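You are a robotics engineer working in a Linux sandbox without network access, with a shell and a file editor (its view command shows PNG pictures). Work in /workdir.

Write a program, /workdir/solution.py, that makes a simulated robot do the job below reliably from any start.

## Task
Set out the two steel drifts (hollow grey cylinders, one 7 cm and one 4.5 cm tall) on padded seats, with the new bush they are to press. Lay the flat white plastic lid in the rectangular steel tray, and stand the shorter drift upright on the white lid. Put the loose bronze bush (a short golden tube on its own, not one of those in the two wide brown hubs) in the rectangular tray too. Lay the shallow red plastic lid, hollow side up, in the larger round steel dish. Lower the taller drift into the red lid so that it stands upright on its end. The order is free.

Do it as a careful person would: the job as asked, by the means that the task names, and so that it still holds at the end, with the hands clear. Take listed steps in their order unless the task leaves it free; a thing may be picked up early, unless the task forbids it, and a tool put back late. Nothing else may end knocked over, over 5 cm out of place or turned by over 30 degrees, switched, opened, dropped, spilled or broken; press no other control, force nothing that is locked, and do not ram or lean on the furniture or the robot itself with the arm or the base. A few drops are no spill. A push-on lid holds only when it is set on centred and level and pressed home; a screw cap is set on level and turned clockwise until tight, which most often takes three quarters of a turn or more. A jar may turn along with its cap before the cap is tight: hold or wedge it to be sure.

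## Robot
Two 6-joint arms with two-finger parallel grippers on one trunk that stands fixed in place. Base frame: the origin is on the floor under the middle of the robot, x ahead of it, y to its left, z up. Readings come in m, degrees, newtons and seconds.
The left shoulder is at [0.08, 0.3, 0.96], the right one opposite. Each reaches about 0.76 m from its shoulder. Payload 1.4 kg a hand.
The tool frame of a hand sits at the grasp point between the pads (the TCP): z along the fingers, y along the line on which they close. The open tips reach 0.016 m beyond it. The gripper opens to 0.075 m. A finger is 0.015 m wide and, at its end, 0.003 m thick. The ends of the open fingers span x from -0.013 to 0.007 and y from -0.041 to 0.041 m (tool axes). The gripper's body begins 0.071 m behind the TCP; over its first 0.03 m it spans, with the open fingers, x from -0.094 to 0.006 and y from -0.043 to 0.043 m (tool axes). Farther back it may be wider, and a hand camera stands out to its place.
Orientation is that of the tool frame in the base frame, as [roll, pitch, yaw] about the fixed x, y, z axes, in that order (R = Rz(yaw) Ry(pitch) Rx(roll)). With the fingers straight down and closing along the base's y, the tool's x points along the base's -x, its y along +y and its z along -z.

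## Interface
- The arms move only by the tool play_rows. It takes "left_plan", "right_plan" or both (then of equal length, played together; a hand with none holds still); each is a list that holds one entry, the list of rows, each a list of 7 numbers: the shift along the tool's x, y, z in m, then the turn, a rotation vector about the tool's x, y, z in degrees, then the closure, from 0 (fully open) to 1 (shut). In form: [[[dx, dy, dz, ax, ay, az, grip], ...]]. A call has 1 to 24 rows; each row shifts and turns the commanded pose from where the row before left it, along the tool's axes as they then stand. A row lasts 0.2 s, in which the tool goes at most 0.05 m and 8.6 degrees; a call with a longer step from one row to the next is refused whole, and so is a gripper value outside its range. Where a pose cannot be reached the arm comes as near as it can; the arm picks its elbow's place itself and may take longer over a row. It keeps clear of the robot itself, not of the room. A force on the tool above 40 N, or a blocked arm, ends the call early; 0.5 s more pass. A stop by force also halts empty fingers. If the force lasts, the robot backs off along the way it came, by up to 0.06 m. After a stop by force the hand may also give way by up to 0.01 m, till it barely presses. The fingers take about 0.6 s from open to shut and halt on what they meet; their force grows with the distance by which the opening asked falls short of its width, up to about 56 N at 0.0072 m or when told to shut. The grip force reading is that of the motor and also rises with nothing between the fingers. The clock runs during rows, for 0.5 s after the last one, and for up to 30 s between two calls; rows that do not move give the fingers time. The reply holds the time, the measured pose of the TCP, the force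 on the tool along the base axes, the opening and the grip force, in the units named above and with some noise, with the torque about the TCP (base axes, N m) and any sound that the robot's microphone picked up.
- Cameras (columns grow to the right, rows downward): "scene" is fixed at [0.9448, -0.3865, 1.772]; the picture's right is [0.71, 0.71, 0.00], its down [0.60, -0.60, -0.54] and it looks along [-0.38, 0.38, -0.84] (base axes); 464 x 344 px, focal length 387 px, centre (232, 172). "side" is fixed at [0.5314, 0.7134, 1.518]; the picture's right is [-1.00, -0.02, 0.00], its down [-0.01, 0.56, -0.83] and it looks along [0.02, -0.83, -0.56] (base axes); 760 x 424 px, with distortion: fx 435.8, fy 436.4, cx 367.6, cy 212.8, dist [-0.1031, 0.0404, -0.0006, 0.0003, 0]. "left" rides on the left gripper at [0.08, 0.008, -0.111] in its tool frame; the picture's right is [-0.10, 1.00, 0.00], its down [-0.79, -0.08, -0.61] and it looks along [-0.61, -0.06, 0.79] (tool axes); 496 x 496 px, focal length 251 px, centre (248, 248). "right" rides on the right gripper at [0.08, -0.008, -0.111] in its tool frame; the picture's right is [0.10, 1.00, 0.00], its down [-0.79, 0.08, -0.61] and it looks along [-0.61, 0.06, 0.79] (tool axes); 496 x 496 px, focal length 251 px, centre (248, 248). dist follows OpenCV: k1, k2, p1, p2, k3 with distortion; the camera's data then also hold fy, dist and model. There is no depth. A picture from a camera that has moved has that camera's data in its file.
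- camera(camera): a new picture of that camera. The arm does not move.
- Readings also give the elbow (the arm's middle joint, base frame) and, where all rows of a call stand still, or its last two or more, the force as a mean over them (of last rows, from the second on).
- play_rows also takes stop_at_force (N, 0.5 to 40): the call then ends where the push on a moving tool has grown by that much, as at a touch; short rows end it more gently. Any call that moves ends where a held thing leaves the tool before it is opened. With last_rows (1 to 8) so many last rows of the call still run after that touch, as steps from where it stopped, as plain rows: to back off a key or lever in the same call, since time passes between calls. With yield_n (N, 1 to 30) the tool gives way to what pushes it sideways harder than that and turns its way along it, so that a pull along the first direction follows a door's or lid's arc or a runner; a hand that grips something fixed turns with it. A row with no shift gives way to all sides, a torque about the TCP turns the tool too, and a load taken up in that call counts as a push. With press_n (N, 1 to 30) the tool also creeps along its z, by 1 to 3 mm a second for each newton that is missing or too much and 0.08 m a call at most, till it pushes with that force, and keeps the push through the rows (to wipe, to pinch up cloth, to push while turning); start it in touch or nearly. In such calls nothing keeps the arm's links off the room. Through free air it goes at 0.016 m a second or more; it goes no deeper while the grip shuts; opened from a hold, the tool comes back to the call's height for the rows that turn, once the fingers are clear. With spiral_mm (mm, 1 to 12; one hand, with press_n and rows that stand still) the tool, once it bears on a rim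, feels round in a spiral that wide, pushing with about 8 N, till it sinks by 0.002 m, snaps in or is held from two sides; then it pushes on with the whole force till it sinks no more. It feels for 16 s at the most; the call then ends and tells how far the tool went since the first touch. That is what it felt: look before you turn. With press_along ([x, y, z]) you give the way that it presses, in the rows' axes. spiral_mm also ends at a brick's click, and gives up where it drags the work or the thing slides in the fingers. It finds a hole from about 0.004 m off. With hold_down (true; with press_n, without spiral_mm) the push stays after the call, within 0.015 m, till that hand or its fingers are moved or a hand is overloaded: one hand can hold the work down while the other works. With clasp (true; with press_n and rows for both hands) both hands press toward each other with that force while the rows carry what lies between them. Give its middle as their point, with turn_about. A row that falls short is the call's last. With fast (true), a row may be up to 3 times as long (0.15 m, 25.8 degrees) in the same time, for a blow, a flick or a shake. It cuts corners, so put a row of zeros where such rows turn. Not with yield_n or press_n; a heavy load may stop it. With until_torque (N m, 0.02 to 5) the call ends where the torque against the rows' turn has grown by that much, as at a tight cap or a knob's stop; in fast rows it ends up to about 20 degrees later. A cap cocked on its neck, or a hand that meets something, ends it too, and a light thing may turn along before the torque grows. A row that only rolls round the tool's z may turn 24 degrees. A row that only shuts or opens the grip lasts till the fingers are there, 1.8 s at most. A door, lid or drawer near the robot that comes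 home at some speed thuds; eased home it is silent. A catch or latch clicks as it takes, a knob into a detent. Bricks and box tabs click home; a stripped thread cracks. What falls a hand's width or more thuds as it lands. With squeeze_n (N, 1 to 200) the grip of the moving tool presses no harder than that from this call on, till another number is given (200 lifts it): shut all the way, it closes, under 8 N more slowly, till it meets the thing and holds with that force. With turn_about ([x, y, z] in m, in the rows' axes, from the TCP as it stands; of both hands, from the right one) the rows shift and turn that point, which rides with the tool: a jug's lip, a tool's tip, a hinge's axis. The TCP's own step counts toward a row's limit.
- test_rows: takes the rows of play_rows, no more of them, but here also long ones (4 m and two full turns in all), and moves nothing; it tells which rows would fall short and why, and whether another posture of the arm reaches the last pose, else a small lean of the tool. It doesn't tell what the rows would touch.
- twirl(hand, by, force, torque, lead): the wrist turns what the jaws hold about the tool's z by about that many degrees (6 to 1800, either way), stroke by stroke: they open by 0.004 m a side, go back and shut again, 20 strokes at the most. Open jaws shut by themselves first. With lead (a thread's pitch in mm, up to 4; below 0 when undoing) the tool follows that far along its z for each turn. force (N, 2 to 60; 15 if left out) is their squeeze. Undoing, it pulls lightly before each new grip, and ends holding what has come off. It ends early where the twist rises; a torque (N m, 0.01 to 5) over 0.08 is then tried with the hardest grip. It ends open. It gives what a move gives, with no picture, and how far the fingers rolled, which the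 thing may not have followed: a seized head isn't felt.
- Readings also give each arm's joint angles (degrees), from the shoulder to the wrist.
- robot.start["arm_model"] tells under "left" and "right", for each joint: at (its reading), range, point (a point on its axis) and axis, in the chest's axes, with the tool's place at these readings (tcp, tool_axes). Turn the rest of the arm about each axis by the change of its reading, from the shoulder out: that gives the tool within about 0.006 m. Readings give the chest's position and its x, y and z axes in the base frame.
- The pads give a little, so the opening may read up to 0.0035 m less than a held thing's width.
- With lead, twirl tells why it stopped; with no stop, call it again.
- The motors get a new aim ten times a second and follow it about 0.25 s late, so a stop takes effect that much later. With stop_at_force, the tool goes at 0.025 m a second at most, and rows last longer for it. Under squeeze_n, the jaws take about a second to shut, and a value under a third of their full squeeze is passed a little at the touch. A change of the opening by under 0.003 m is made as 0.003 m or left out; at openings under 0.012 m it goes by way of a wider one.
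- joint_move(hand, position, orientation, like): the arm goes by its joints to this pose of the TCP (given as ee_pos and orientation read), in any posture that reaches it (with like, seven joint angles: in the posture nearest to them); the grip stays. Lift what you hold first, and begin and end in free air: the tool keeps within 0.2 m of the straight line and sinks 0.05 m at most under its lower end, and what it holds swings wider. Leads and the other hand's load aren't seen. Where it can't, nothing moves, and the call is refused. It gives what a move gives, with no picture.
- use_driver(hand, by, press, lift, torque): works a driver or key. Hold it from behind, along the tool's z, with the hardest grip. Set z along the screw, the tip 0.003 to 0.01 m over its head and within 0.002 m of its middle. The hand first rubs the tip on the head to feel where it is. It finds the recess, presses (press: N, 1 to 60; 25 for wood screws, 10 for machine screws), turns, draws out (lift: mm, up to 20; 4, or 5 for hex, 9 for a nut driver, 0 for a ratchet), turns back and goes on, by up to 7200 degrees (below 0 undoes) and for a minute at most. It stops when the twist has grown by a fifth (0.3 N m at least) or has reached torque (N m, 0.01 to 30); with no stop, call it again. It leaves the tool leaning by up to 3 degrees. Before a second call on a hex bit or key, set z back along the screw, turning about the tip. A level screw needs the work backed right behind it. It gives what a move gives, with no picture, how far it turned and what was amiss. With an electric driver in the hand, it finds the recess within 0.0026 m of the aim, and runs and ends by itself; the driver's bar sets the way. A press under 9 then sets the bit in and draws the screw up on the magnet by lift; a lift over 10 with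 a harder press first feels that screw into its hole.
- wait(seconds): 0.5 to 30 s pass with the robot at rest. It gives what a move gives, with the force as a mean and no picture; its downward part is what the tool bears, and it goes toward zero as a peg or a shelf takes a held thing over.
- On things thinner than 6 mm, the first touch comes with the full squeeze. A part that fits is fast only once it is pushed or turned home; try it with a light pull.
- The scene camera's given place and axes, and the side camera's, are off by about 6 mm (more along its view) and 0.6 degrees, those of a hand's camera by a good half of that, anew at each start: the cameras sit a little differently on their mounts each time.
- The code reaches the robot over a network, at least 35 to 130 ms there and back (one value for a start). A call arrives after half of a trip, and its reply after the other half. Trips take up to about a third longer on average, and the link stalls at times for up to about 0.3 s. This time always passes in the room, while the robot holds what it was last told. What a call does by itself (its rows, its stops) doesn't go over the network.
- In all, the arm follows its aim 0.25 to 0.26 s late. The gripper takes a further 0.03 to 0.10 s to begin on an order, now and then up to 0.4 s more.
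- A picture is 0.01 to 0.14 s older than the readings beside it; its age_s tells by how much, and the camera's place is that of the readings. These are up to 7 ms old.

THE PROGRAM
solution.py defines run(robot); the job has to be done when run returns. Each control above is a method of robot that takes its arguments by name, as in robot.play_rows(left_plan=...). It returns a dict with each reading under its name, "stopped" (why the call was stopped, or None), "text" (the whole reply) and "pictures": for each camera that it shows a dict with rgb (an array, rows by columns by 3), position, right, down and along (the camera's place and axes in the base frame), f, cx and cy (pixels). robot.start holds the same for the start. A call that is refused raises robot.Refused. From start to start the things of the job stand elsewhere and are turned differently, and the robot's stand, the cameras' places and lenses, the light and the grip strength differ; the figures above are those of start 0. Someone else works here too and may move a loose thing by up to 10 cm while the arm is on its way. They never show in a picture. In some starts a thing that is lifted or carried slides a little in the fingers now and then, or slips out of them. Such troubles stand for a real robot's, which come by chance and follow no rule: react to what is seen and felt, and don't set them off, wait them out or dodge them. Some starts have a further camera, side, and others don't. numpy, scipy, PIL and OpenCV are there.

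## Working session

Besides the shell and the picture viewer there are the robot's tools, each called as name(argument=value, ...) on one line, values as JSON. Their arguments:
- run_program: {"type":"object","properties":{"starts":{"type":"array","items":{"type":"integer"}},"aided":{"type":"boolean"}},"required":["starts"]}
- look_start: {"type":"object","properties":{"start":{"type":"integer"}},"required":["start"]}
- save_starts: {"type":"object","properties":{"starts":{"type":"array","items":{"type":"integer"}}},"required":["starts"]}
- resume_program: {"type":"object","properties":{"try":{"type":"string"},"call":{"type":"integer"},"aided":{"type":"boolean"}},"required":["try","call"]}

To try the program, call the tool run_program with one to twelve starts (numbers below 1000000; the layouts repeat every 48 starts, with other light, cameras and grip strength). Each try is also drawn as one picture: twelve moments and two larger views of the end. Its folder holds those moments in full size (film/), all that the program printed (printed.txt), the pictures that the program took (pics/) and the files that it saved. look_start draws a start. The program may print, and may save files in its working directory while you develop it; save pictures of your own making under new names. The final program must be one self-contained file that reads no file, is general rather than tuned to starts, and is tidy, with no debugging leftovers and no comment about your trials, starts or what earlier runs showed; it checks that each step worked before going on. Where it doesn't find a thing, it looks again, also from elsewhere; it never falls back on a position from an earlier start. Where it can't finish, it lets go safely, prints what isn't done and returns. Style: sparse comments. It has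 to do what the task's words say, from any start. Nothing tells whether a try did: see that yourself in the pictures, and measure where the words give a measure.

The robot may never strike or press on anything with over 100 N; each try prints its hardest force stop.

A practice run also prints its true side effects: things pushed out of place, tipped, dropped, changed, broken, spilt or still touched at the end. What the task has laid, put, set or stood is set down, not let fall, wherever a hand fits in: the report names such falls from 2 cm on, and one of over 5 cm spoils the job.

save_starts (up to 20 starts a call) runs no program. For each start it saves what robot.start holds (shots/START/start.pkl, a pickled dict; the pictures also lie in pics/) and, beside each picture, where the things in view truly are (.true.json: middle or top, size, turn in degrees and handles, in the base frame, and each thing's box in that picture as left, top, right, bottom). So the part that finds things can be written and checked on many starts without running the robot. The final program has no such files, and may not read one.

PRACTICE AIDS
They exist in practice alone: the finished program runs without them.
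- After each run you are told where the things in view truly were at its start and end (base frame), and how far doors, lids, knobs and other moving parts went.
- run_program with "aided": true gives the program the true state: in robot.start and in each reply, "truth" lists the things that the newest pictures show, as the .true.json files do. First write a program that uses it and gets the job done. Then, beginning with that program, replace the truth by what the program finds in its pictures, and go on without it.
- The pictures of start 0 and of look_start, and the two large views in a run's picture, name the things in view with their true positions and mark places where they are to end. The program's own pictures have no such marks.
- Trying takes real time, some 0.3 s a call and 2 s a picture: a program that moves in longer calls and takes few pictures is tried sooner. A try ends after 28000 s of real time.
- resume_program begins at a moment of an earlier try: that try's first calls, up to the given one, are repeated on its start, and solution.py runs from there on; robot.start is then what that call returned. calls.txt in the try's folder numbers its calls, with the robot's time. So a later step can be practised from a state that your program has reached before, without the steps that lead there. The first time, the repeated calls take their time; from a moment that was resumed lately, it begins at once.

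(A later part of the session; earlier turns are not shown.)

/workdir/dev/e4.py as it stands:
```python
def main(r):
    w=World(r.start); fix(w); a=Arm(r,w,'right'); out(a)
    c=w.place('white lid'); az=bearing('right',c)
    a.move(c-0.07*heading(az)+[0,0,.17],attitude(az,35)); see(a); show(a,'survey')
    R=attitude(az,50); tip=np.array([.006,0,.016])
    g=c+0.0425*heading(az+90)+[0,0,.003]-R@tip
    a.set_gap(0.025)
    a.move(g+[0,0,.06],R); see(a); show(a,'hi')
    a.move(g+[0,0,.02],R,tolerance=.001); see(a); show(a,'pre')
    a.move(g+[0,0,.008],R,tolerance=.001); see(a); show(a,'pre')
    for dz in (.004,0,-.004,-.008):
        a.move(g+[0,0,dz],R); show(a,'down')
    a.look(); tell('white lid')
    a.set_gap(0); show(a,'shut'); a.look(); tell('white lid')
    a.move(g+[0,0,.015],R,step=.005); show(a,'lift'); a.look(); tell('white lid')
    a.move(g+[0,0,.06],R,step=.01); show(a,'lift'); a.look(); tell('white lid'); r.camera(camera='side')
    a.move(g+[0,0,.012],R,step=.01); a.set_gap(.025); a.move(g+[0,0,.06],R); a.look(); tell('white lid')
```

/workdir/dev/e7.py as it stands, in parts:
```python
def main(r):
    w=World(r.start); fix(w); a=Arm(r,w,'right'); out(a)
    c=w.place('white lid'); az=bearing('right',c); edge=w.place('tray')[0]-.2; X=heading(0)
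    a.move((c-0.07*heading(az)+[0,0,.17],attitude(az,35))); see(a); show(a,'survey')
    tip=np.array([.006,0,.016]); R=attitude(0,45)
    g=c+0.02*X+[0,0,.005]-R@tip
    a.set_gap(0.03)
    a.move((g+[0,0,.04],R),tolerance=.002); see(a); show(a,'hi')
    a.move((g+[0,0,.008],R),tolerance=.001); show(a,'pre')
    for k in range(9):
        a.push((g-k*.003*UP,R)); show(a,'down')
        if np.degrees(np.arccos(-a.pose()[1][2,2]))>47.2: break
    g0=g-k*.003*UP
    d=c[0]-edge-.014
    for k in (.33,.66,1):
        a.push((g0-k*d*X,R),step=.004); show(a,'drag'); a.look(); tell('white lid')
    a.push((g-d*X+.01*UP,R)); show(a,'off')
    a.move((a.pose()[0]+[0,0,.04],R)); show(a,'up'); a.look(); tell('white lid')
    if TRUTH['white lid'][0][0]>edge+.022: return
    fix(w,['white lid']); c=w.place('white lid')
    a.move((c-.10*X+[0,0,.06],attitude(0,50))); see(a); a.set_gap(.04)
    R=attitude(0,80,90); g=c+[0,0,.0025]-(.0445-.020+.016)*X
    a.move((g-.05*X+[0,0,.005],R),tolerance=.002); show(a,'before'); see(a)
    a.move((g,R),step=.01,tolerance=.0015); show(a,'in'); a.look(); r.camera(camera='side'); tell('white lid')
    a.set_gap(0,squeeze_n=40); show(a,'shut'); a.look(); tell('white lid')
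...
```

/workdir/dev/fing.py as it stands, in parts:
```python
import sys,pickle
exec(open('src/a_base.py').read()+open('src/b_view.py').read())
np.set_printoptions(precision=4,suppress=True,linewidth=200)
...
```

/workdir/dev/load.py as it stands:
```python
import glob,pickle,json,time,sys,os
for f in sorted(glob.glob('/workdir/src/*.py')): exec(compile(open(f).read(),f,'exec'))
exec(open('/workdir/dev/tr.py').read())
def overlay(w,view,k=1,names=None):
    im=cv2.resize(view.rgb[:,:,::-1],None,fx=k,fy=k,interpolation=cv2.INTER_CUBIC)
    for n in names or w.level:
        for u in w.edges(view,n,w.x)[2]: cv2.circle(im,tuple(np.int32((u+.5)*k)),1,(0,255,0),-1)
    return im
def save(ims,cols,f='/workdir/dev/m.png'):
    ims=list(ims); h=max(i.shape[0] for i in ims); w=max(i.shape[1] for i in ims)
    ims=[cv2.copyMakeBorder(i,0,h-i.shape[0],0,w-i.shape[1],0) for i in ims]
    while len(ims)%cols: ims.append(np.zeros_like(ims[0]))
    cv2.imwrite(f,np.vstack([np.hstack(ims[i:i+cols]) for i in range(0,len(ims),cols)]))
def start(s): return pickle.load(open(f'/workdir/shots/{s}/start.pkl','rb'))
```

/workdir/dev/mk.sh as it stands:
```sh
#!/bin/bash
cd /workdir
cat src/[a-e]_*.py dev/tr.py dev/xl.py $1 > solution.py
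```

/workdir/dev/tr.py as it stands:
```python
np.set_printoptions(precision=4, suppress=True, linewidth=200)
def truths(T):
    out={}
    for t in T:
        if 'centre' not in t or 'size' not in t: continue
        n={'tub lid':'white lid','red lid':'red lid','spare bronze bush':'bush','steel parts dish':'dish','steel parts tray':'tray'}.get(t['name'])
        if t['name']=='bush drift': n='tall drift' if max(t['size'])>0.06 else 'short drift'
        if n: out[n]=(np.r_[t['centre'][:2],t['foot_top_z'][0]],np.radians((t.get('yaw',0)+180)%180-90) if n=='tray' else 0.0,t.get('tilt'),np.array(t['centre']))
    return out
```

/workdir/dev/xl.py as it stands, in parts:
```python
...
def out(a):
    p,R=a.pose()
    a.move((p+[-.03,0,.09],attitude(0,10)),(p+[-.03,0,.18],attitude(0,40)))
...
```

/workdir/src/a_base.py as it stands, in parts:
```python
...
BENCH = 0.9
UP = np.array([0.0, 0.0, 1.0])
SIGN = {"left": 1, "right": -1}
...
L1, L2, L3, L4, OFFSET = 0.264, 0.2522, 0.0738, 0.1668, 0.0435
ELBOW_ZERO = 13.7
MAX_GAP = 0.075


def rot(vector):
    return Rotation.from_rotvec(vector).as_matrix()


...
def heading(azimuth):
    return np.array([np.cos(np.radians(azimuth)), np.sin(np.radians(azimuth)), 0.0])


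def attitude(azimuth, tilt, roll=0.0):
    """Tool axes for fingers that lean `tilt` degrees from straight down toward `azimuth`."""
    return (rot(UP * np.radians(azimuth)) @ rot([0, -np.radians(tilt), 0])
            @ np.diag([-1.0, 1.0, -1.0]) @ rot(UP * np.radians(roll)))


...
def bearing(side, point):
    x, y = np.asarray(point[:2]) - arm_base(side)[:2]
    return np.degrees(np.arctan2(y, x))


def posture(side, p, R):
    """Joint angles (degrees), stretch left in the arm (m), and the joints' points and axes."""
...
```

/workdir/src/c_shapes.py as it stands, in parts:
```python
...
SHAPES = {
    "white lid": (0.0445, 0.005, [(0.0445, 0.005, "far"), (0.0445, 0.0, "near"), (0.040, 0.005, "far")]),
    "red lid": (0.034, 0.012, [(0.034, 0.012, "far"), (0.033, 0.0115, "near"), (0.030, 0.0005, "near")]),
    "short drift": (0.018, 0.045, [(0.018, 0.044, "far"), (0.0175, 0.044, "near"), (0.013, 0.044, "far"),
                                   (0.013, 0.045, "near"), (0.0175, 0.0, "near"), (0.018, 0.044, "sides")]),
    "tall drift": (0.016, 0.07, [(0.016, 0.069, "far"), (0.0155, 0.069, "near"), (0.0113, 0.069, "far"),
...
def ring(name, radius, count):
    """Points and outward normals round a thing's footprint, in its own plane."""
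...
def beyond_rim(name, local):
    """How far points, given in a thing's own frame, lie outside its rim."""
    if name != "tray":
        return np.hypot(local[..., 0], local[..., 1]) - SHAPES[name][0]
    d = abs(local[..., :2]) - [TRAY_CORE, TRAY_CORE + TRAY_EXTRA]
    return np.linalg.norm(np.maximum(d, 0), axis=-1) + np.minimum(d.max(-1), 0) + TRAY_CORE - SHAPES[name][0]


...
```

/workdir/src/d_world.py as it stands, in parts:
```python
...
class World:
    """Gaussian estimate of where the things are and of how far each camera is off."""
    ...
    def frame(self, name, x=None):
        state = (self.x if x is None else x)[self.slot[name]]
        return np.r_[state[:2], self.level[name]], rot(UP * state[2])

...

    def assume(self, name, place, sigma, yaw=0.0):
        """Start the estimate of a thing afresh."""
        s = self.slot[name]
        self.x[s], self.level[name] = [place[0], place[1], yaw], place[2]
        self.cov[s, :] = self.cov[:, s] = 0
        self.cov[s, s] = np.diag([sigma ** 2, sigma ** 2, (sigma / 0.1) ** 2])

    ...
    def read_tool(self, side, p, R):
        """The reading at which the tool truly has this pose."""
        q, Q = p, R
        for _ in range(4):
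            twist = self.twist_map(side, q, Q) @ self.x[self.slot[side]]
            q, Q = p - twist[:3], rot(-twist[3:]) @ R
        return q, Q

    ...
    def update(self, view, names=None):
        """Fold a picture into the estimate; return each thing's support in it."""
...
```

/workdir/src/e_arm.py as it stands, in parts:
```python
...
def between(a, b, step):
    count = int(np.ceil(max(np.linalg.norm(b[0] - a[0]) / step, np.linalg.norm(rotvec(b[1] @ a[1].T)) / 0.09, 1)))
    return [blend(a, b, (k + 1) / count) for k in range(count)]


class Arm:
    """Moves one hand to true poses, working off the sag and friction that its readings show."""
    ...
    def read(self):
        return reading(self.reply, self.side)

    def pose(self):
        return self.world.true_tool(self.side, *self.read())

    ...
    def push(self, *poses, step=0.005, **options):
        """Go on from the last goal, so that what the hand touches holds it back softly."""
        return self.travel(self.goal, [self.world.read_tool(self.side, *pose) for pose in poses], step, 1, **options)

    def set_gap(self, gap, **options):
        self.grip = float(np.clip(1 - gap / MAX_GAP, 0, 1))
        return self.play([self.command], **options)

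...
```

```bash
cd /workdir; cat runs/012*/out.txt | cut -c1-170 |tail -n +5; ls runs/012*/pics/*.png | xargs -n1 basename | tr '\n' ' '
```

```text
pre #9 r true [ 0.5953 -0.3134  0.9292] tilt 44.4 err [ 0.4 -0.4  0.6] cmd [-1.  -0.1 -7.8] F [2.0, 0.1, 1.4] gap 0.0302 0.1 slack 97/101
down #10 r true [ 0.5946 -0.3132  0.9215] tilt 44.5 err [-0.3 -0.2  0.9] cmd [-0.4 -0.3 -8.1] F [-0.6, -0.2, 1.7] gap 0.0302 0.1 slack 101/105
down #11 r true [ 0.5953 -0.3132  0.919 ] tilt 44.7 err [ 0.4 -0.2  1.4] cmd [-1.1 -0.3 -8.6] F [0.6, -0.2, 0.9] gap 0.0302 0.0 slack 102/106
down #12 r true [ 0.5968 -0.3134  0.9186] tilt 45.1 err [ 1.9 -0.4  4. ] cmd [ -2.7  -0.1 -11.2] F [-0.8, 0.2, 2.4] gap 0.0302 0.0 slack 103/107
down #13 r true [ 0.5999 -0.3138  0.9182] tilt 46.0 err [ 5.  -0.8  6.5] cmd [ -5.8   0.3 -13.7] F [0.7, 0.4, 3.4] gap 0.0302 0.1 slack 104/108
down #14 r true [ 0.6015 -0.3138  0.9181] tilt 46.5 err [ 6.7 -0.8  9.4] cmd [ -7.5   0.3 -16.6] F [-0.1, -0.2, 2.9] gap 0.0302 0.0 slack 104/108
down #15 r true [ 0.603  -0.3137  0.9182] tilt 47.1 err [ 8.2 -0.7 12.4] cmd [ -9.1   0.2 -19.6] F [0.8, -0.7, 3.3] gap 0.0302 0.1 slack 105/110
down #16 r true [ 0.6044 -0.3133  0.9177] tilt 47.6 err [ 9.6 -0.3 14.9] cmd [-10.5  -0.2 -22.1] F [-0.7, -0.7, 3.7] gap 0.0302 0.1 slack 106/111
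drag #17 r true [ 0.5933 -0.3129  0.9179] tilt 48.5 err [11.1  0.1 15. ] cmd [-10.9  -0.7 -12.4] F [4.4, 0.2, 2.7] gap 0.0302 0.1 slack 120/124
   truth white lid [ 0.583 -0.313  0.902] tilt 0 foot 0.9
drag #19 r true [ 0.5812 -0.3128  0.9178] tilt 48.5 err [11.6  0.3 15. ] cmd [-11.3  -0.8 -12.5] F [5.1, 0.0, 1.6] gap 0.0302 0.0 slack 131/135
   truth white lid [ 0.583 -0.313  0.902] tilt 0 foot 0.9
drag #21 r true [ 0.569  -0.3126  0.9178] tilt 48.6 err [12.3  0.4 15. ] cmd [-12.1  -0.9 -12.6] F [4.8, 0.0, 2.5] gap 0.0302 0.0 slack 143/147
   truth white lid [ 0.583 -0.313  0.902] tilt 0 foot 0.9
off #23 r true [ 0.5544 -0.3121  0.9226] tilt 44.1 err [-2.6  0.9 -7.9] cmd [ 1.5 -1.4 10.6] F [-1.0, 0.2, -2.4] gap 0.0302 0.0 slack 135/139
up #24 r true [ 0.5548 -0.3137  0.9652] tilt 45.0 err [ 0.4 -1.6  2.6] cmd [ 0.6 -0.   8. ] F [-5.2, -0.5, -3.3] gap 0.0302 0.0 slack 118/122
   truth white lid [ 0.583 -0.313  0.902] tilt 0 foot 0.9
000_left.png 000_right.png 000_scene.png 000_side.png 003_right.png 009_right.png 021_right.png 024_right.png 026_right.png 029_right.png 
```

```bash
cd /workdir
python3 - <<'EOF'
s=open('dev/e7.py').read()
s=s.replace("g=c+0.02*X+[0,0,.005]-R@tip","g=c+0.048*X-R@tip").replace("a.set_gap(0.03)","a.set_gap(0.05)").replace(">47.2",">45.8").replace("g+[0,0,.008]","g+[0,0,.012]")
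s=s.replace("d=c[0]-edge-.014","d=c[0]-edge-.014+.007").replace("a.push((g-d*X+.01*UP,R))","a.push((g-(d-.008)*X+.012*UP,R))")
open('dev/e7.py','w').write(s)
EOF
dev/mk.sh dev/e7.py
```

```text
(no output)
```

run_program(starts=[0], aided=true)

```text
start 0: the program ran to its end; ended at 67 s after 63 calls; force stops 0; side effects: none; picture: runs/013_start0/film.png
truly, at the start (base frame, m): tub lid middle [0.582, -0.313, 0.902], turned -95.0 degrees; steel parts tray top [0.73, -0.18, 0.902], turned -90.0 degrees; bush drift middle [0.591, -0.034, 0.922], turned 74.0 degrees; spare bronze bush middle [0.59, -0.18, 0.91], turned -90.0 degrees; red lid middle [0.687, 0.234, 0.906], turned 77.0 degrees; dish top [0.73, 0.04, 0.914], turned -90.0 degrees; bush drift middle [0.558, 0.115, 0.935], turned 132.0 degrees; red lid top [0.687, 0.234, 0.904], turned 77.0 degrees; steel parts tray middle [0.73, -0.18, 0.928], turned -90.0 degrees; hex key middle [0.704, -0.534, 0.902], turned -175.0 degrees; steel parts dish middle [0.73, 0.04, 0.921], turned -90.0 degrees
truly, at the end (base frame, m): tub lid middle [0.745, -0.176, 0.906], turned -100.0 degrees; steel parts tray top [0.728, -0.181, 0.902], turned -90.0 degrees; bush drift middle [0.591, -0.034, 0.922], turned 74.0 degrees; spare bronze bush middle [0.59, -0.18, 0.91], turned -90.0 degrees; red lid middle [0.687, 0.234, 0.906], turned 77.0 degrees; dish top [0.73, 0.04, 0.914], turned -90.0 degrees; bush drift middle [0.558, 0.115, 0.935], turned 132.0 degrees; red lid top [0.687, 0.234, 0.904], turned 77.0 degrees; steel parts tray middle [0.728, -0.181, 0.928], turned -90.0 degrees; steel parts dish middle [0.73, 0.04, 0.921], turned -90.0 degrees; servo cover middle [0.88,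 0.0, 0.906], turned -90.0 degrees; test key middle [1.019, -0.1, 0.935], slid to -0.0 (shut 0.0, open 0.002); tester on key middle [1.019, -0.06, 0.935], slid to -0.0 (shut 0.0, open 0.002); ring pliers middle [0.844, -0.528, 0.906], turned -90.0 degrees; funnel middle [0.88, 0.14, 0.962], turned -90.0 degrees; pliers handle middle [0.831, -0.576, 0.906], turned to -0.0 degrees (shut 0.0, open 24.0)
truly, parts that move: pliers handle turns from 0 (shut) to 24 (open) degrees: -0 at the start, -0 to -0 on the way, -0 at the end; test key slides from 0 (shut) to 2 (open) mm: -0 at the start, -0 to -0 on the way, -0 at the end; tester on key slides from 0 (shut) to 2 (open) mm: -0 at the start, -0 to -0 on the way, -0 at the end
```

```bash
cd /workdir; cat runs/013*/out.txt | cut -c1-170 |tail -n +5; ls runs/013*/pics/*.png | xargs -n1 basename | tr '\n' ' '
```

```text
pre #13 r true [ 0.6231 -0.3132  0.9266] tilt 45.0 err [ 0.1 -0.2 -1. ] cmd [-0.8 -0.9  8.9] F [2.4, 0.2, -0.8] gap 0.05 0.1 slack 74/79
down #14 r true [ 0.6232 -0.3128  0.9194] tilt 45.4 err [0.3 0.2 3.8] cmd [-0.7 -1.3 -6.7] F [1.9, -0.5, 2.2] gap 0.05 0.0 slack 79/83
down #15 r true [ 0.6229 -0.3124  0.918 ] tilt 45.4 err [0.  0.6 5.4] cmd [-0.4 -1.7 -8.3] F [3.1, 0.3, 2.6] gap 0.05 0.1 slack 79/84
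down #16 r true [ 0.623  -0.3126  0.9157] tilt 45.6 err [0.1 0.4 6.1] cmd [-0.6 -1.5 -9. ] F [-0.7, -0.8, 1.8] gap 0.05 0.1 slack 81/86
down #17 r true [ 0.6233 -0.3126  0.9152] tilt 45.7 err [0.4 0.4 8.6] cmd [ -0.9  -1.5 -11.5] F [5.5, -0.2, 5.3] gap 0.05 0.1 slack 81/86
down #18 r true [ 0.6234 -0.313   0.9148] tilt 45.7 err [ 0.6  0.  11.2] cmd [ -1.1  -1.1 -14.1] F [0.5, -1.0, 4.5] gap 0.05 0.2 slack 81/86
down #19 r true [ 0.6234 -0.3128  0.9147] tilt 45.9 err [ 0.6  0.2 14.1] cmd [ -1.1  -1.3 -17. ] F [2.6, 0.2, 6.6] gap 0.05 0.1 slack 82/87
drag #20 r true [ 0.6182 -0.313   0.9149] tilt 48.1 err [10.3  0.  14.2] cmd [-9.6 -1.6 -6.7] F [6.3, 0.1, 1.2] gap 0.05 0.3 slack 96/101
   truth white lid [ 0.582 -0.313  0.902] tilt 0 foot 0.9
drag #22 r true [ 0.6025 -0.3135  0.9152] tilt 48.0 err [ 9.5 -0.4 14.4] cmd [-8.8 -0.6 -7.1] F [5.6, -0.1, 0.1] gap 0.05 0.5 slack 110/115
   truth white lid [ 0.569 -0.312  0.902] tilt 0 foot 0.9
drag #24 r true [ 0.5882 -0.3133  0.9154] tilt 48.1 err [10.5 -0.2 14.6] cmd [-9.9 -0.8 -7.5] F [5.3, 0.7, 1.0] gap 0.05 0.5 slack 124/128
   truth white lid [ 0.555 -0.312  0.902] tilt 0 foot 0.9
off #26 r true [ 0.5848 -0.3128  0.9301] tilt 45.1 err [-1.1  0.2  2.6] cmd [ 0.2 -0.3  2.4] F [-4.6, 0.4, -2.4] gap 0.05 0.2 slack 109/113
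up #27 r true [ 0.5851 -0.3131  0.9657] tilt 44.5 err [ 0.2 -0.3 -4.4] cmd [-0.3 -1.3  9.3] F [2.0, -0.6, -2.2] gap 0.05 0.0 slack 90/94
   truth white lid [ 0.55  -0.311  0.902] tilt 0 foot 0.9
   see 30 {'white': (0.72, 75), 'short': (0.42, 59), 'bush': (0.19, 58), 'tray': (0.47, 136), 'dish': (0.44, 75)} d [-0.5  0.3  5.2]
before #33 r true [ 0.4586 -0.3117  0.9075] tilt 80.2 err [-0.9 -0.8 -0. ] cmd [2.3 1.3 2.2] F [-1.1, -0.8, -0.7] gap 0.04 0.1 slack 365/368
   see 34 {'white': (0.69, 75), 'tray': (0.38, 83)} d [ 1.6 -0.8 12.3]
in #35 r true [ 0.5098 -0.31    0.9033] tilt 79.9 err [0.3 1.  0.9] cmd [ 0.9  0.6 -4.6] F [-2.6, -0.7, 2.4] gap 0.04 0.1 slack 318/318
   truth white lid [ 0.55  -0.311  0.902] tilt 0 foot 0.9
shut #38 r true [ 0.5123 -0.3107  0.9111] tilt 82.0 err [2.9 0.3 8.6] cmd [ -1.7   1.3 -12.3] F [-1.0, 0.2, 4.3] gap 0.004 56.2 slack 316/317
   truth white lid [ 0.552 -0.312  0.906] tilt 5 foot 0.899
lift #40 r true [ 0.5102 -0.3097  0.9334] tilt 80.0 err [0.7 1.3 0.9] cmd [0.9 0.2 3. ] F [0.7, 0.4, -3.1] gap 0.0041 33.8 slack 319/317
   truth white lid [ 0.55  -0.311  0.926] tilt 8 foot 0.917
tilt #42 r true [ 0.5067 -0.3107  1.04  ] tilt 54.8 err [-2.8  0.3 -2.5] cmd [2.2 0.1 6.2] F [-2.7, 0.7, -2.6] gap 0.0041 33.2 slack 201/195
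   truth white lid [ 0.541 -0.314  1.011] tilt 34 foot 0.98
over #48 r true [ 0.7164 -0.1804  1.0309] tilt 55.0 err [ 0.1 -0.4  0.1] cmd [-1.3 -0.8  8.4] F [3.6, 0.5, -0.5] gap 0.0041 34.1 slack 30/25
   see 49 {'tray': (0.79, 87)} d [ 2.6 -3.6  6.5]
   truth white lid [ 0.75  -0.179  0.999] tilt 34 foot 0.969
lower #50 r true [ 0.7158 -0.1804  0.9842] tilt 55.1 err [-0.5 -0.5  3.4] cmd [-0.8  2.2 -7.4] F [-7.1, -1.3, 0.6] gap 0.0041 34.1 slack 44/43
lower #51 r true [ 0.7163 -0.179   0.9677] tilt 55.2 err [-0.  1.  2.] cmd [-0.9  1.8 -8.9] F [1.0, -0.2, 2.5] gap 0.0041 34.1 slack 49/48
lower #52 r true [ 0.716  -0.1799  0.9575] tilt 54.8 err [-0.3  0.1 -1.2] cmd [-0.7  0.1 -8.1] F [-5.6, -1.3, 1.4] gap 0.0041 33.9 slack 51/50
lower #53 r true [ 0.7168 -0.1797  0.9554] tilt 55.3 err [0.5 0.3 2.7] cmd [ -0.9  -0.  -10.5] F [0.6, -0.5, 2.1] gap 0.0041 34.2 slack 52/52
lower #54 r true [ 0.7179 -0.1806  0.9542] tilt 55.9 err [ 1.6 -0.6  5.4] cmd [ -2.8  -0.4 -16.2] F [-0.2, -0.3, 3.5] gap 0.0041 34.3 slack 54/53
   truth white lid [ 0.753 -0.178  0.93 ] tilt 33 foot 0.901
open #57 r true [ 0.7178 -0.1802  0.9541] tilt 55.9 err [ 1.5 -0.2  5.3] cmd [ -2.7  -0.8 -16.1] F [-0.6, 0.4, 2.5] gap 0.014 0.1 slack 54/53
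   truth white lid [ 0.752 -0.177  0.928] tilt 30 foot 0.898
back #60 r true [ 0.6926 -0.1803  0.9674] tilt 55.5 err [ 0.9 -0.3 -3.6] cmd [-2.2  0.2  4.7] F [5.9, 1.0, -0.2] gap 0.014 0.1 slack 72/72
   truth white lid [ 0.745 -0.176  0.906] tilt 0 foot 0.904
000_left.png 000_right.png 000_scene.png 000_side.png 003_right.png 009_right.png 025_right.png 027_right.png 030_right.png 033_right.png 035_right.png 041_right.png 043_right.png 044_side.png 047_right.png 049_right.png 051_right.png 058_right.png 065_right.png 066_side.png 068_right.png 069_side.png 072_right.png 073_side.png 
```

```bash
cd /workdir
rm -f dev/m.png; python3 -c "
import cv2,numpy as np
P='runs/013_start0/pics/%s.png'
a=[cv2.resize(cv2.imread(P%(n+'_right')),(380,380),interpolation=cv2.INTER_AREA) for n in ('041','047','058','072')]
b=[cv2.resize(cv2.imread(P%(n+'_side'))[90:280,y:y+253],(506,380),interpolation=cv2.INTER_CUBIC) for n,y in (('044',300),('066',230),('073',230))]
b=np.hstack(b); a=np.hstack(a)[:,:b.shape[1]]
cv2.imwrite('dev/m.png',np.vstack([a,b]))"
```

```text
(no output)
```

View /workdir/dev/m.png

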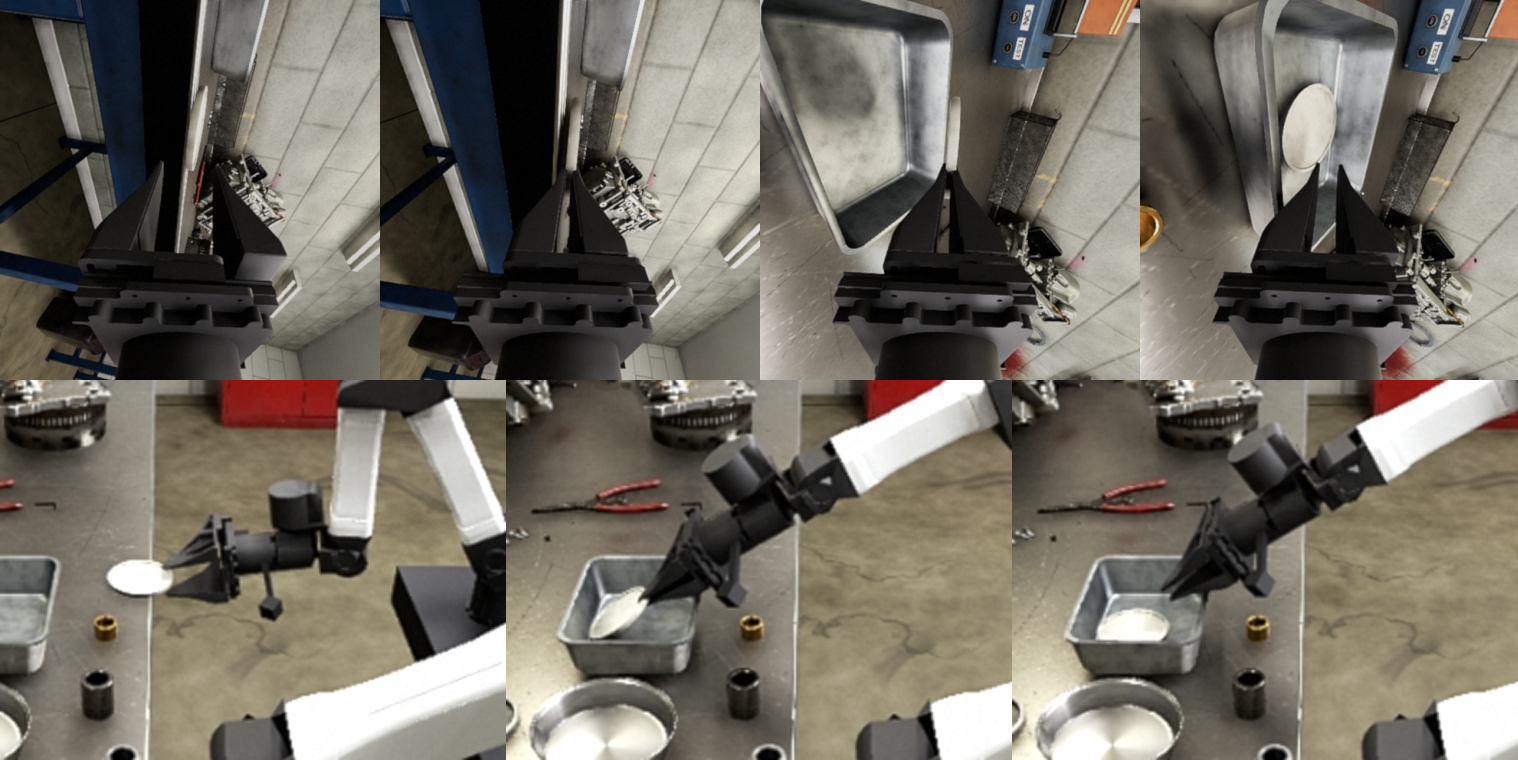

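```bash
cd /workdir; python3 - <<'EOF'
s=open('src/a_base.py').read()
s=s.replace('''def rot(vector):
    return Rotation.from_rotvec(vector).as_matrix()
''','''def rot(vector):
    return cv2.Rodrigues(np.asarray(vector, float))[0]
''')
s=s.replace("MAX_GAP = 0.075\n","JOINT_RANGE = np.array([[-148, -88, 2, -88, -88, -118], [148, 118, 175, 88, 88, 118]])\nMAX_GAP = 0.075\n")
open('src/a_base.py','w').write(s)
EOF
cat > src/f_room.py <<'EOF'
# Sections through the hollow things: (distance beyond the rim, height), from the middle outward.
SECTIONS = {
    "tray": [(-0.2, 0.004), (-0.014, 0.004), (-0.005, 0.056), (0.0, 0.056), (-0.010, 0.0)],
    "dish": [(-0.2, 0.014), (-0.011, 0.014), (-0.002, 0.042), (0.001, 0.042), (-0.005, 0.0)],
    "red lid": [(-0.2, 0.004), (-0.006, 0.004), (-0.002, 0.012), (0.0, 0.012), (-0.003, 0.0)],
}
TIP = np.array([0.006, 0.0, 0.016])
ROOM = 0.012


def floor_of(name):
    return SECTIONS[name][0][1] if name in SECTIONS else SHAPES[name][1]


def distance_to(name, local):
    """Signed distance to a thing from points in its own frame."""
    top = SHAPES[name][1]
    section = np.array(SECTIONS.get(name, [(-0.2, top), (0.0, top), (0.0, 0.0)]))
    b, z = beyond_rim(name, local), local[..., 2]
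    distance = np.full(b.shape, np.inf)
    for (b0, z0), (db, dz) in zip(section, np.diff(section, axis=0)):
        t = np.clip(((b - b0) * db + (z - z0) * dz) / (db * db + dz * dz), 0, 1)
        distance = np.minimum(distance, np.hypot(b - b0 - t * db, z - z0 - t * dz))
    inside = (z < np.interp(b, *section[:-1].T)) & (b < section[-1, 0] * (1 - z / top))
    return np.where(inside, -distance, distance)


def clearance(world, points, ignore=()):
    """Least distance from points to the things."""
    least = 0.1
    for name in world.level:
        origin, axes = world.frame(name)
        local = (points - origin) @ axes
        near = local[(local[..., 2] < SHAPES[name][1] + 0.03) & (beyond_rim(name, local) < 0.03)]
        if len(near) and name not in ignore:
            least = min(least, distance_to(name, near).min())
    return least


def bench_clearance(world, points):
    ahead, above = world.past_edge(points), points[..., 2] - BENCH
    return np.where(ahead > 0, above, np.hypot(ahead, np.maximum(above, 0))).min()


@lru_cache(maxsize=None)
def hand_points(gap):
    """Points on the fingers, and on the body and camera, in the tool frame."""
    z = np.linspace(0.016, -0.07, 19)
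    back = np.interp(-z, [-0.016, -0.003, 0.031, 0.07], [-0.013, -0.015, -0.038, -0.065])
    thick = np.interp(-z, [-0.016, 0.01, 0.043, 0.055, 0.07], [0.0034, 0.008, 0.021, 0.022, 0.01])
    fingers = [np.column_stack([0.0065 + s * (back - 0.0065), side * (gap / 2 + t * thick), z])
               for side in (-1, 1) for s, t in ((0, 0), (0, 1), (0.5, 1), (1, 0.8), (1, 0))]
    grid = np.mgrid[-0.094:0.006:9j, -0.046:0.046:9j, -0.101:-0.071:3j].reshape(3, -1).T
    box = grid[(abs(grid[:, 0] + 0.044) > 0.045) | (abs(grid[:, 1]) > 0.045)]
    circle = ring("hand", 1.0, 10)[0]
    parts = [box] + [0.033 * circle + [-OFFSET, 0, z] for z in (-0.12, -0.145, -0.17, -0.2)]
    parts += [0.006 * circle[::2, ::-1] + [x, 0, -0.111] for x in np.arange(0.01, 0.07, 0.01)]
    parts += [0.016 * np.roll(circle, k, axis=1) + [0.08, y, -0.111] for k in range(3) for y in (-0.006, 0.006)]
    return np.vstack(fingers), np.vstack(parts)


def body_points(name):
    """Points on a round thing, in its own frame."""
    radius, height, _ = SHAPES[name]
    return np.vstack([ring(name, radius, 16)[0] + z * UP for z in (0, height)])


def placed(poses, points):
    return np.stack([p + points @ R.T for p, R in poses])


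def reach(arm, pose):
    """How much stretch and joint travel (as a length) the arm has left at a true pose."""
    angles, slack, _, _ = posture(arm.side, *arm.world.read_tool(arm.side, *pose))
    travel = min((angles - JOINT_RANGE[0]).min(), (JOINT_RANGE[1] - angles).min())
    return min(slack - 0.001, posture(arm.side, *pose)[1], 0.003 * (travel - 2))


def raised(arm, pose, height):
    """The pose at another height, drawn back toward the shoulder if it is out of reach there."""
    p, R = np.r_[pose[0][:2], height], pose[1]
    for _ in range(3):
        short = 0.005 - min(posture(arm.side, *q)[1] for q in ((p, R), arm.world.read_tool(arm.side, p, R)))
        if short <= 0.0005:
            break
        p = p - short * heading(bearing(arm.side, p))
    return p, R


def room(world, poses, gap, load=None, ignore=()):
    """Least clearance of the hand and its load (points in the tool frame) over true poses."""
    fingers, body = (placed(poses, points) for points in hand_points(round(gap, 3)))
    least = min(clearance(world, fingers, ignore), clearance(world, body), bench_clearance(world, body))
    return least if load is None else min(least, clearance(world, placed(poses, load), ignore))


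EOF
sed -i 's/^import cv2$/from functools import lru_cache\n\nimport cv2/' src/a_base.py
python3 - <<'EOF'
s=open('/workdir/src/d_world.py').read()
s=s.replace('''    def assume(self''','''    def past_edge(self, points):
        return points[..., 0] - self.edge

    def assume(self''')
open('/workdir/src/d_world.py','w').write(s)
EOF
cat > /tmp/t1.py <<'EOF'
exec(open('/workdir/dev/load.py').read())
st,LOG,M=pickle.load(open('runs/013_start0/log.pkl','rb'))
w=World(st)
for n,t in truths(st['truth']).items(): w.assume(n,t[0],.0005,t[1])
w.edge=.53
for p,tilt,gap in (([.7179,-.1806,.9542],55.9,.004),([.7178,-.1802,.9541],55.9,.014),([.6926,-.1803,.9674],55.5,.014),([.705,-.1803,.959],55.5,.014)):
    t0=time.time(); print(room(w,[(np.array(p),attitude(0,tilt,90))],gap),time.time()-t0)
EOF
python3 /tmp/t1.py
```

```text
0.007564758123097783 0.0013811588287353516
0.0029002331339162343 0.0010688304901123047
0.008246764744486344 0.0005528926849365234
0.0027592905165351833 0.0006148815155029297
```

```bash
cd /workdir; cat > src/g_plan.py <<'EOF'
# How upright things are held: fingertip height over the foot and lead past the axis, opening to
# take and to leave, squeeze, and how far the thing may lean when it is set down.
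Grip = namedtuple("Grip", "height lead take leave squeeze lean")
GRIPS = {
    "bush": Grip(0.006, 0.002, 0.055, 0.042, 25, 9),
    "red lid": Grip(0.003, 0.002, 0.075, 0.075, 10, 12),
    "short drift": Grip(0.023, 0.005, 0.075, 0.060, 200, 3),
    "tall drift": Grip(0.044, 0.005, 0.075, 0.060, 200, 3),
}
TILTS = range(40, 74, 3)
SWINGS = (0, 7, -7, 14, -14, 21, -21, 30, -30, 45, -45, 60, -60)
OVERHEAD = 0.975


def best(candidates, margins):
    """The (score, pose) with the most margin for its cost; `margins(pose)` yields the cheap checks first."""
    winner = -1.0, None
    for cost, pose in sorted(candidates, key=lambda c: c[0]):
        score = ROOM - cost
        if score <= winner[0]:
            break
        for margin in margins(pose):
            score = min(score, margin - cost)
            if score <= winner[0]:
                break
        else:
            winner = score, pose
    return winner


def shifted(pose, shift):
    return pose[0] + shift, pose[1]


def sampled(path):
    return [path[0]] + [pose for a, b in zip(path, path[1:]) for pose in between(a, b, 0.012)]


def overhead(arm, pose, load=None):
    """The pose lifted until the hand and its load are above everything."""
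    points = np.vstack(hand_points(MAX_GAP) + (() if load is None else (load,)))
    return raised(arm, pose, max(pose[0][2], OVERHEAD - (points @ pose[1][2]).min()))


def run_up(pose):
    return shifted(pose, 0.012 * UP - 0.035 * pose[1][:, 2])


def holding(name, foot, azimuth, tilt):
    R, grip = attitude(azimuth, tilt), GRIPS[name]
    return foot + grip.height * UP + grip.lead * heading(azimuth) - R @ TIP, R


def in_tool(pose, foot):
    """An upright thing's frame in the tool frame."""
    return (foot - pose[0]) @ pose[1], pose[1].T


def load_points(name, held):
    return held[0] + body_points(name) @ held[1].T


def plan_take(arm, name, tilt):
    world, foot = arm.world, arm.world.place(name)
    ahead = bearing(arm.side, foot)

    def margins(pose):
        yield reach(arm, pose) + 0.004
        yield room(world, [pose], GRIPS[name].take, ignore=[name])
        yield reach(arm, shifted(pose, 0.015 * UP)) + 0.006
        path = [overhead(arm, run_up(pose)), run_up(pose), pose, overhead(arm, pose)]
        yield room(world, sampled(path), GRIPS[name].take, ignore=[name])

    return best([(abs(s) * 5e-5, holding(name, foot, ahead + s, tilt)) for s in SWINGS], margins)


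def plan_set(arm, name, held, seat, spots, tilts):
    """The pose that stands a held thing on one of the spots, given as (cost, place)."""
    world, load = arm.world, load_points(name, held)
    candidates = []
    for (cost, spot), tilt, swing in product(spots, tilts, SWINGS):
        R = attitude(bearing(arm.side, spot) + swing, tilt)
        lean = np.degrees(np.arccos(min(1, R[2] @ held[1][:, 2])))
        p = np.r_[(spot - R @ held[0])[:2], spot[2] - (load @ R[2]).min()]
        candidates.append((cost + abs(swing) * 5e-5 + lean * 6e-4 / GRIPS[name].lean * 3, (p, R)))

    def margins(pose):
        yield reach(arm, pose) + 0.004
        yield room(world, [pose], GRIPS[name].leave, ignore=[seat] if name == "short drift" else ())
        near = shifted(pose, 0.015 * UP)
        yield reach(arm, near) + 0.006
        yield room(world, sampled([overhead(arm, pose, load), near]), GRIPS[name].leave, load)
        yield room(world, sampled([pose, run_up(pose), overhead(arm, run_up(pose))]), GRIPS[name].leave)

    return best(candidates, margins)


def spots_on(world, name, seat):
    """Where a thing may stand on its seat, each place with a cost."""
    origin, axes = world.frame(seat)
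    origin = origin + floor_of(seat) * UP
    if seat == "tray":
        spots = [origin + axes @ [x, y, 0] for x in np.arange(-0.03, 0.031, 0.01) for y in np.arange(-0.052, 0.053, 0.013)]
        near_lid = "white lid" in world.level and world.level["white lid"] > BENCH
        gaps = [beyond_rim("white lid", spot - world.place("white lid")) - SHAPES[name][0] if near_lid else 1 for spot in spots]
        return [(max(0, 0.012 - gap), spot) for gap, spot in zip(gaps, spots) if gap > 0.004]
    play, price = {"white lid": (0.016, 0.15), "dish": (0.021, 0.1), "red lid": (0.004, 0.6)}[seat]
    ways = [heading(a) * r for r in (play / 2, play) for a in range(0, 360, 45)]
    return [(price * np.linalg.norm(way), origin + way) for way in [np.zeros(3)] + ways]


def plan_carry(takers, name, seat, spots):
    """The best (score, arm, pose) to take a thing such that it can also be set down."""
    winner = -1.0, None, None
    for arm, tilt in product(takers, sorted(TILTS, key=lambda t: abs(t - 49))):
        cost = abs(tilt - 49) * 5e-5
        if ROOM - cost <= winner[0]:
            continue
        score, pose = plan_take(arm, name, tilt)
        if score - cost > winner[0]:
            tilts = [t for t in TILTS if abs(t - tilt) <= GRIPS[name].lean]
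            with arm.world.without(name) as foot:
                score = min(score, plan_set(arm, name, in_tool(pose, foot), seat, spots, tilts)[0])
            if score - cost > winner[0]:
                winner = score - cost, arm, pose
    return winner


EOF
sed -i 's/^from functools import lru_cache$/from collections import namedtuple\nfrom contextlib import contextmanager\nfrom functools import lru_cache\nfrom itertools import product/' src/a_base.py
python3 - <<'EOF'
s=open('/workdir/src/d_world.py').read()
s=s.replace('''    def assume(self''','''    @contextmanager
    def without(self, name):
        place = self.place(name)
        del self.level[name]
        yield place
        self.level[name] = place[2]

    def assume(self''')
open('/workdir/src/d_world.py','w').write(s)
EOF
cat >> dev/load.py <<'EOF'
def true_things(s):
    T={}
    for f in glob.glob(f'/workdir/shots/{s}/pics/*.true.json'): T.update(truths(json.load(open(f))['things']))
    return T
class Stub:
    def __init__(s,st): s.start=st
EOF
cat > /tmp/t2.py <<'EOF'
exec(open('/workdir/dev/load.py').read())
st=start(0); w=World(st); A={s:Arm(Stub(st),w,s) for s in SIGN}
for s in range(0,48):
    T=true_things(s); w.level={}
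    for n,t in T.items(): w.assume(n,t[0],.0005,t[1])
    w.edge=T['tray'][0][0]-.2; out=[]; t0=time.time()
    w.assume('white lid',T['tray'][0]+[.012,float(sys.argv[1]),.004],.0005)
    for n,seat,side in (('bush','tray','right'),('short drift','white lid','right'),('red lid','dish','left'),('tall drift','red lid','left')):
        sp=spots_on(w,n,seat); sc,arm,pose=plan_carry([A[side]],n,seat,sp); tilt=round(np.degrees(np.arccos(-pose[1][2,2])))
        with w.without(n) as foot:
            held=in_tool(pose,foot); s2,p2=plan_set(arm,n,held,seat,sp,[t for t in TILTS if abs(t-tilt)<=GRIPS[n].lean])
        f=p2[0]+p2[1]@held[0]; w.assume(n,f,.0005)
        out.append('%s %4.1f/%4.1f t%d>%d [%3.0f %3.0f]'%(n[0],sc*1e3,s2*1e3,tilt,round(np.degrees(np.arccos(-p2[1][2,2]))),*((f-w.place(seat))[:2]*1e3)))
    print('%2d'%s,T['tray'][0][:2],' | '.join(out),'%.0fs'%(time.time()-t0),flush=True)
EOF
timeout 550 python3 /tmp/t2.py 0.02
```

```text
 0 [ 0.73 -0.18] b  0.8/ 1.1 t55>55 [ 10 -52] | s 11.4/12.0 t61>61 [  0   0] | r -0.6/-0.6 t49>61 [-10   0] | t 11.1/12.0 t67>67 [  0   0] 30s
 1 [ 0.73 -0.18] b  0.8/ 1.1 t55>55 [ 10 -52] | s 11.4/12.0 t61>61 [  0   0] | r  3.6/ 3.6 t49>61 [  0   0] | t 11.1/12.0 t67>67 [  0   0] 42s
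 2 [ 0.68 -0.13] b  4.0/ 4.1 t52>52 [ 20 -52] | s 10.8/12.0 t52>52 [  0   0] | r  7.8/ 8.1 t43>55 [  0   0] | t 11.7/12.0 t55>55 [  0   0] 38s
 3 [ 0.68 -0.13] b  4.0/ 4.1 t52>52 [ 20 -52] | s 11.8/12.0 t52>52 [  0   0] | r  7.4/ 7.7 t43>55 [  0   0] | t 11.7/12.0 t55>55 [  0   0] 24s
 4 [ 0.68 -0.13] b  4.0/ 4.1 t52>52 [ 20 -52] | s 11.8/12.0 t52>52 [  0   0] | r  7.9/ 8.2 t43>55 [  0   0] | t 11.7/12.0 t55>55 [  0   0] 37sTraceback (most recent call last):
  File "/tmp/t2.py", line 6, in <module>
    w.edge=T['tray'][0][0]-.2; out=[]; t0=time.time()
           ~^^^^^^^^
KeyError: 'tray'
```

```bash
cd /workdir; python3 - <<'EOF'
exec(open('/workdir/dev/load.py').read())
for s in range(60):
    T=true_things(s); m=[n for n in SHAPES if n not in T]
    if m:
        print(s,m,{t['name'] for f in glob.glob(f'/workdir/shots/{s}/pics/*.true.json') for t in json.load(open(f))['things'] if 'top' in t or 'tray' in t['name'] or 'dish' in t['name']})
EOF
```

```text
5 ['tray'] {'dish', 'steel parts tray', 'steel parts dish', 'red lid'}
14 ['tray'] {'dish', 'steel parts tray', 'steel parts dish', 'red lid'}
20 ['tray'] {'dish', 'steel parts tray', 'steel parts dish', 'red lid'}
23 ['tray'] {'dish', 'steel parts tray', 'steel parts dish', 'red lid'}
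38 ['tray'] {'dish', 'steel parts tray', 'steel parts dish', 'red lid'}
39 ['tray'] {'dish', 'steel parts tray', 'steel parts dish', 'red lid'}
47 ['tray'] {'dish', 'steel parts tray', 'steel parts dish', 'red lid'}
53 ['tray'] {'dish', 'steel parts tray', 'steel parts dish', 'red lid'}
```

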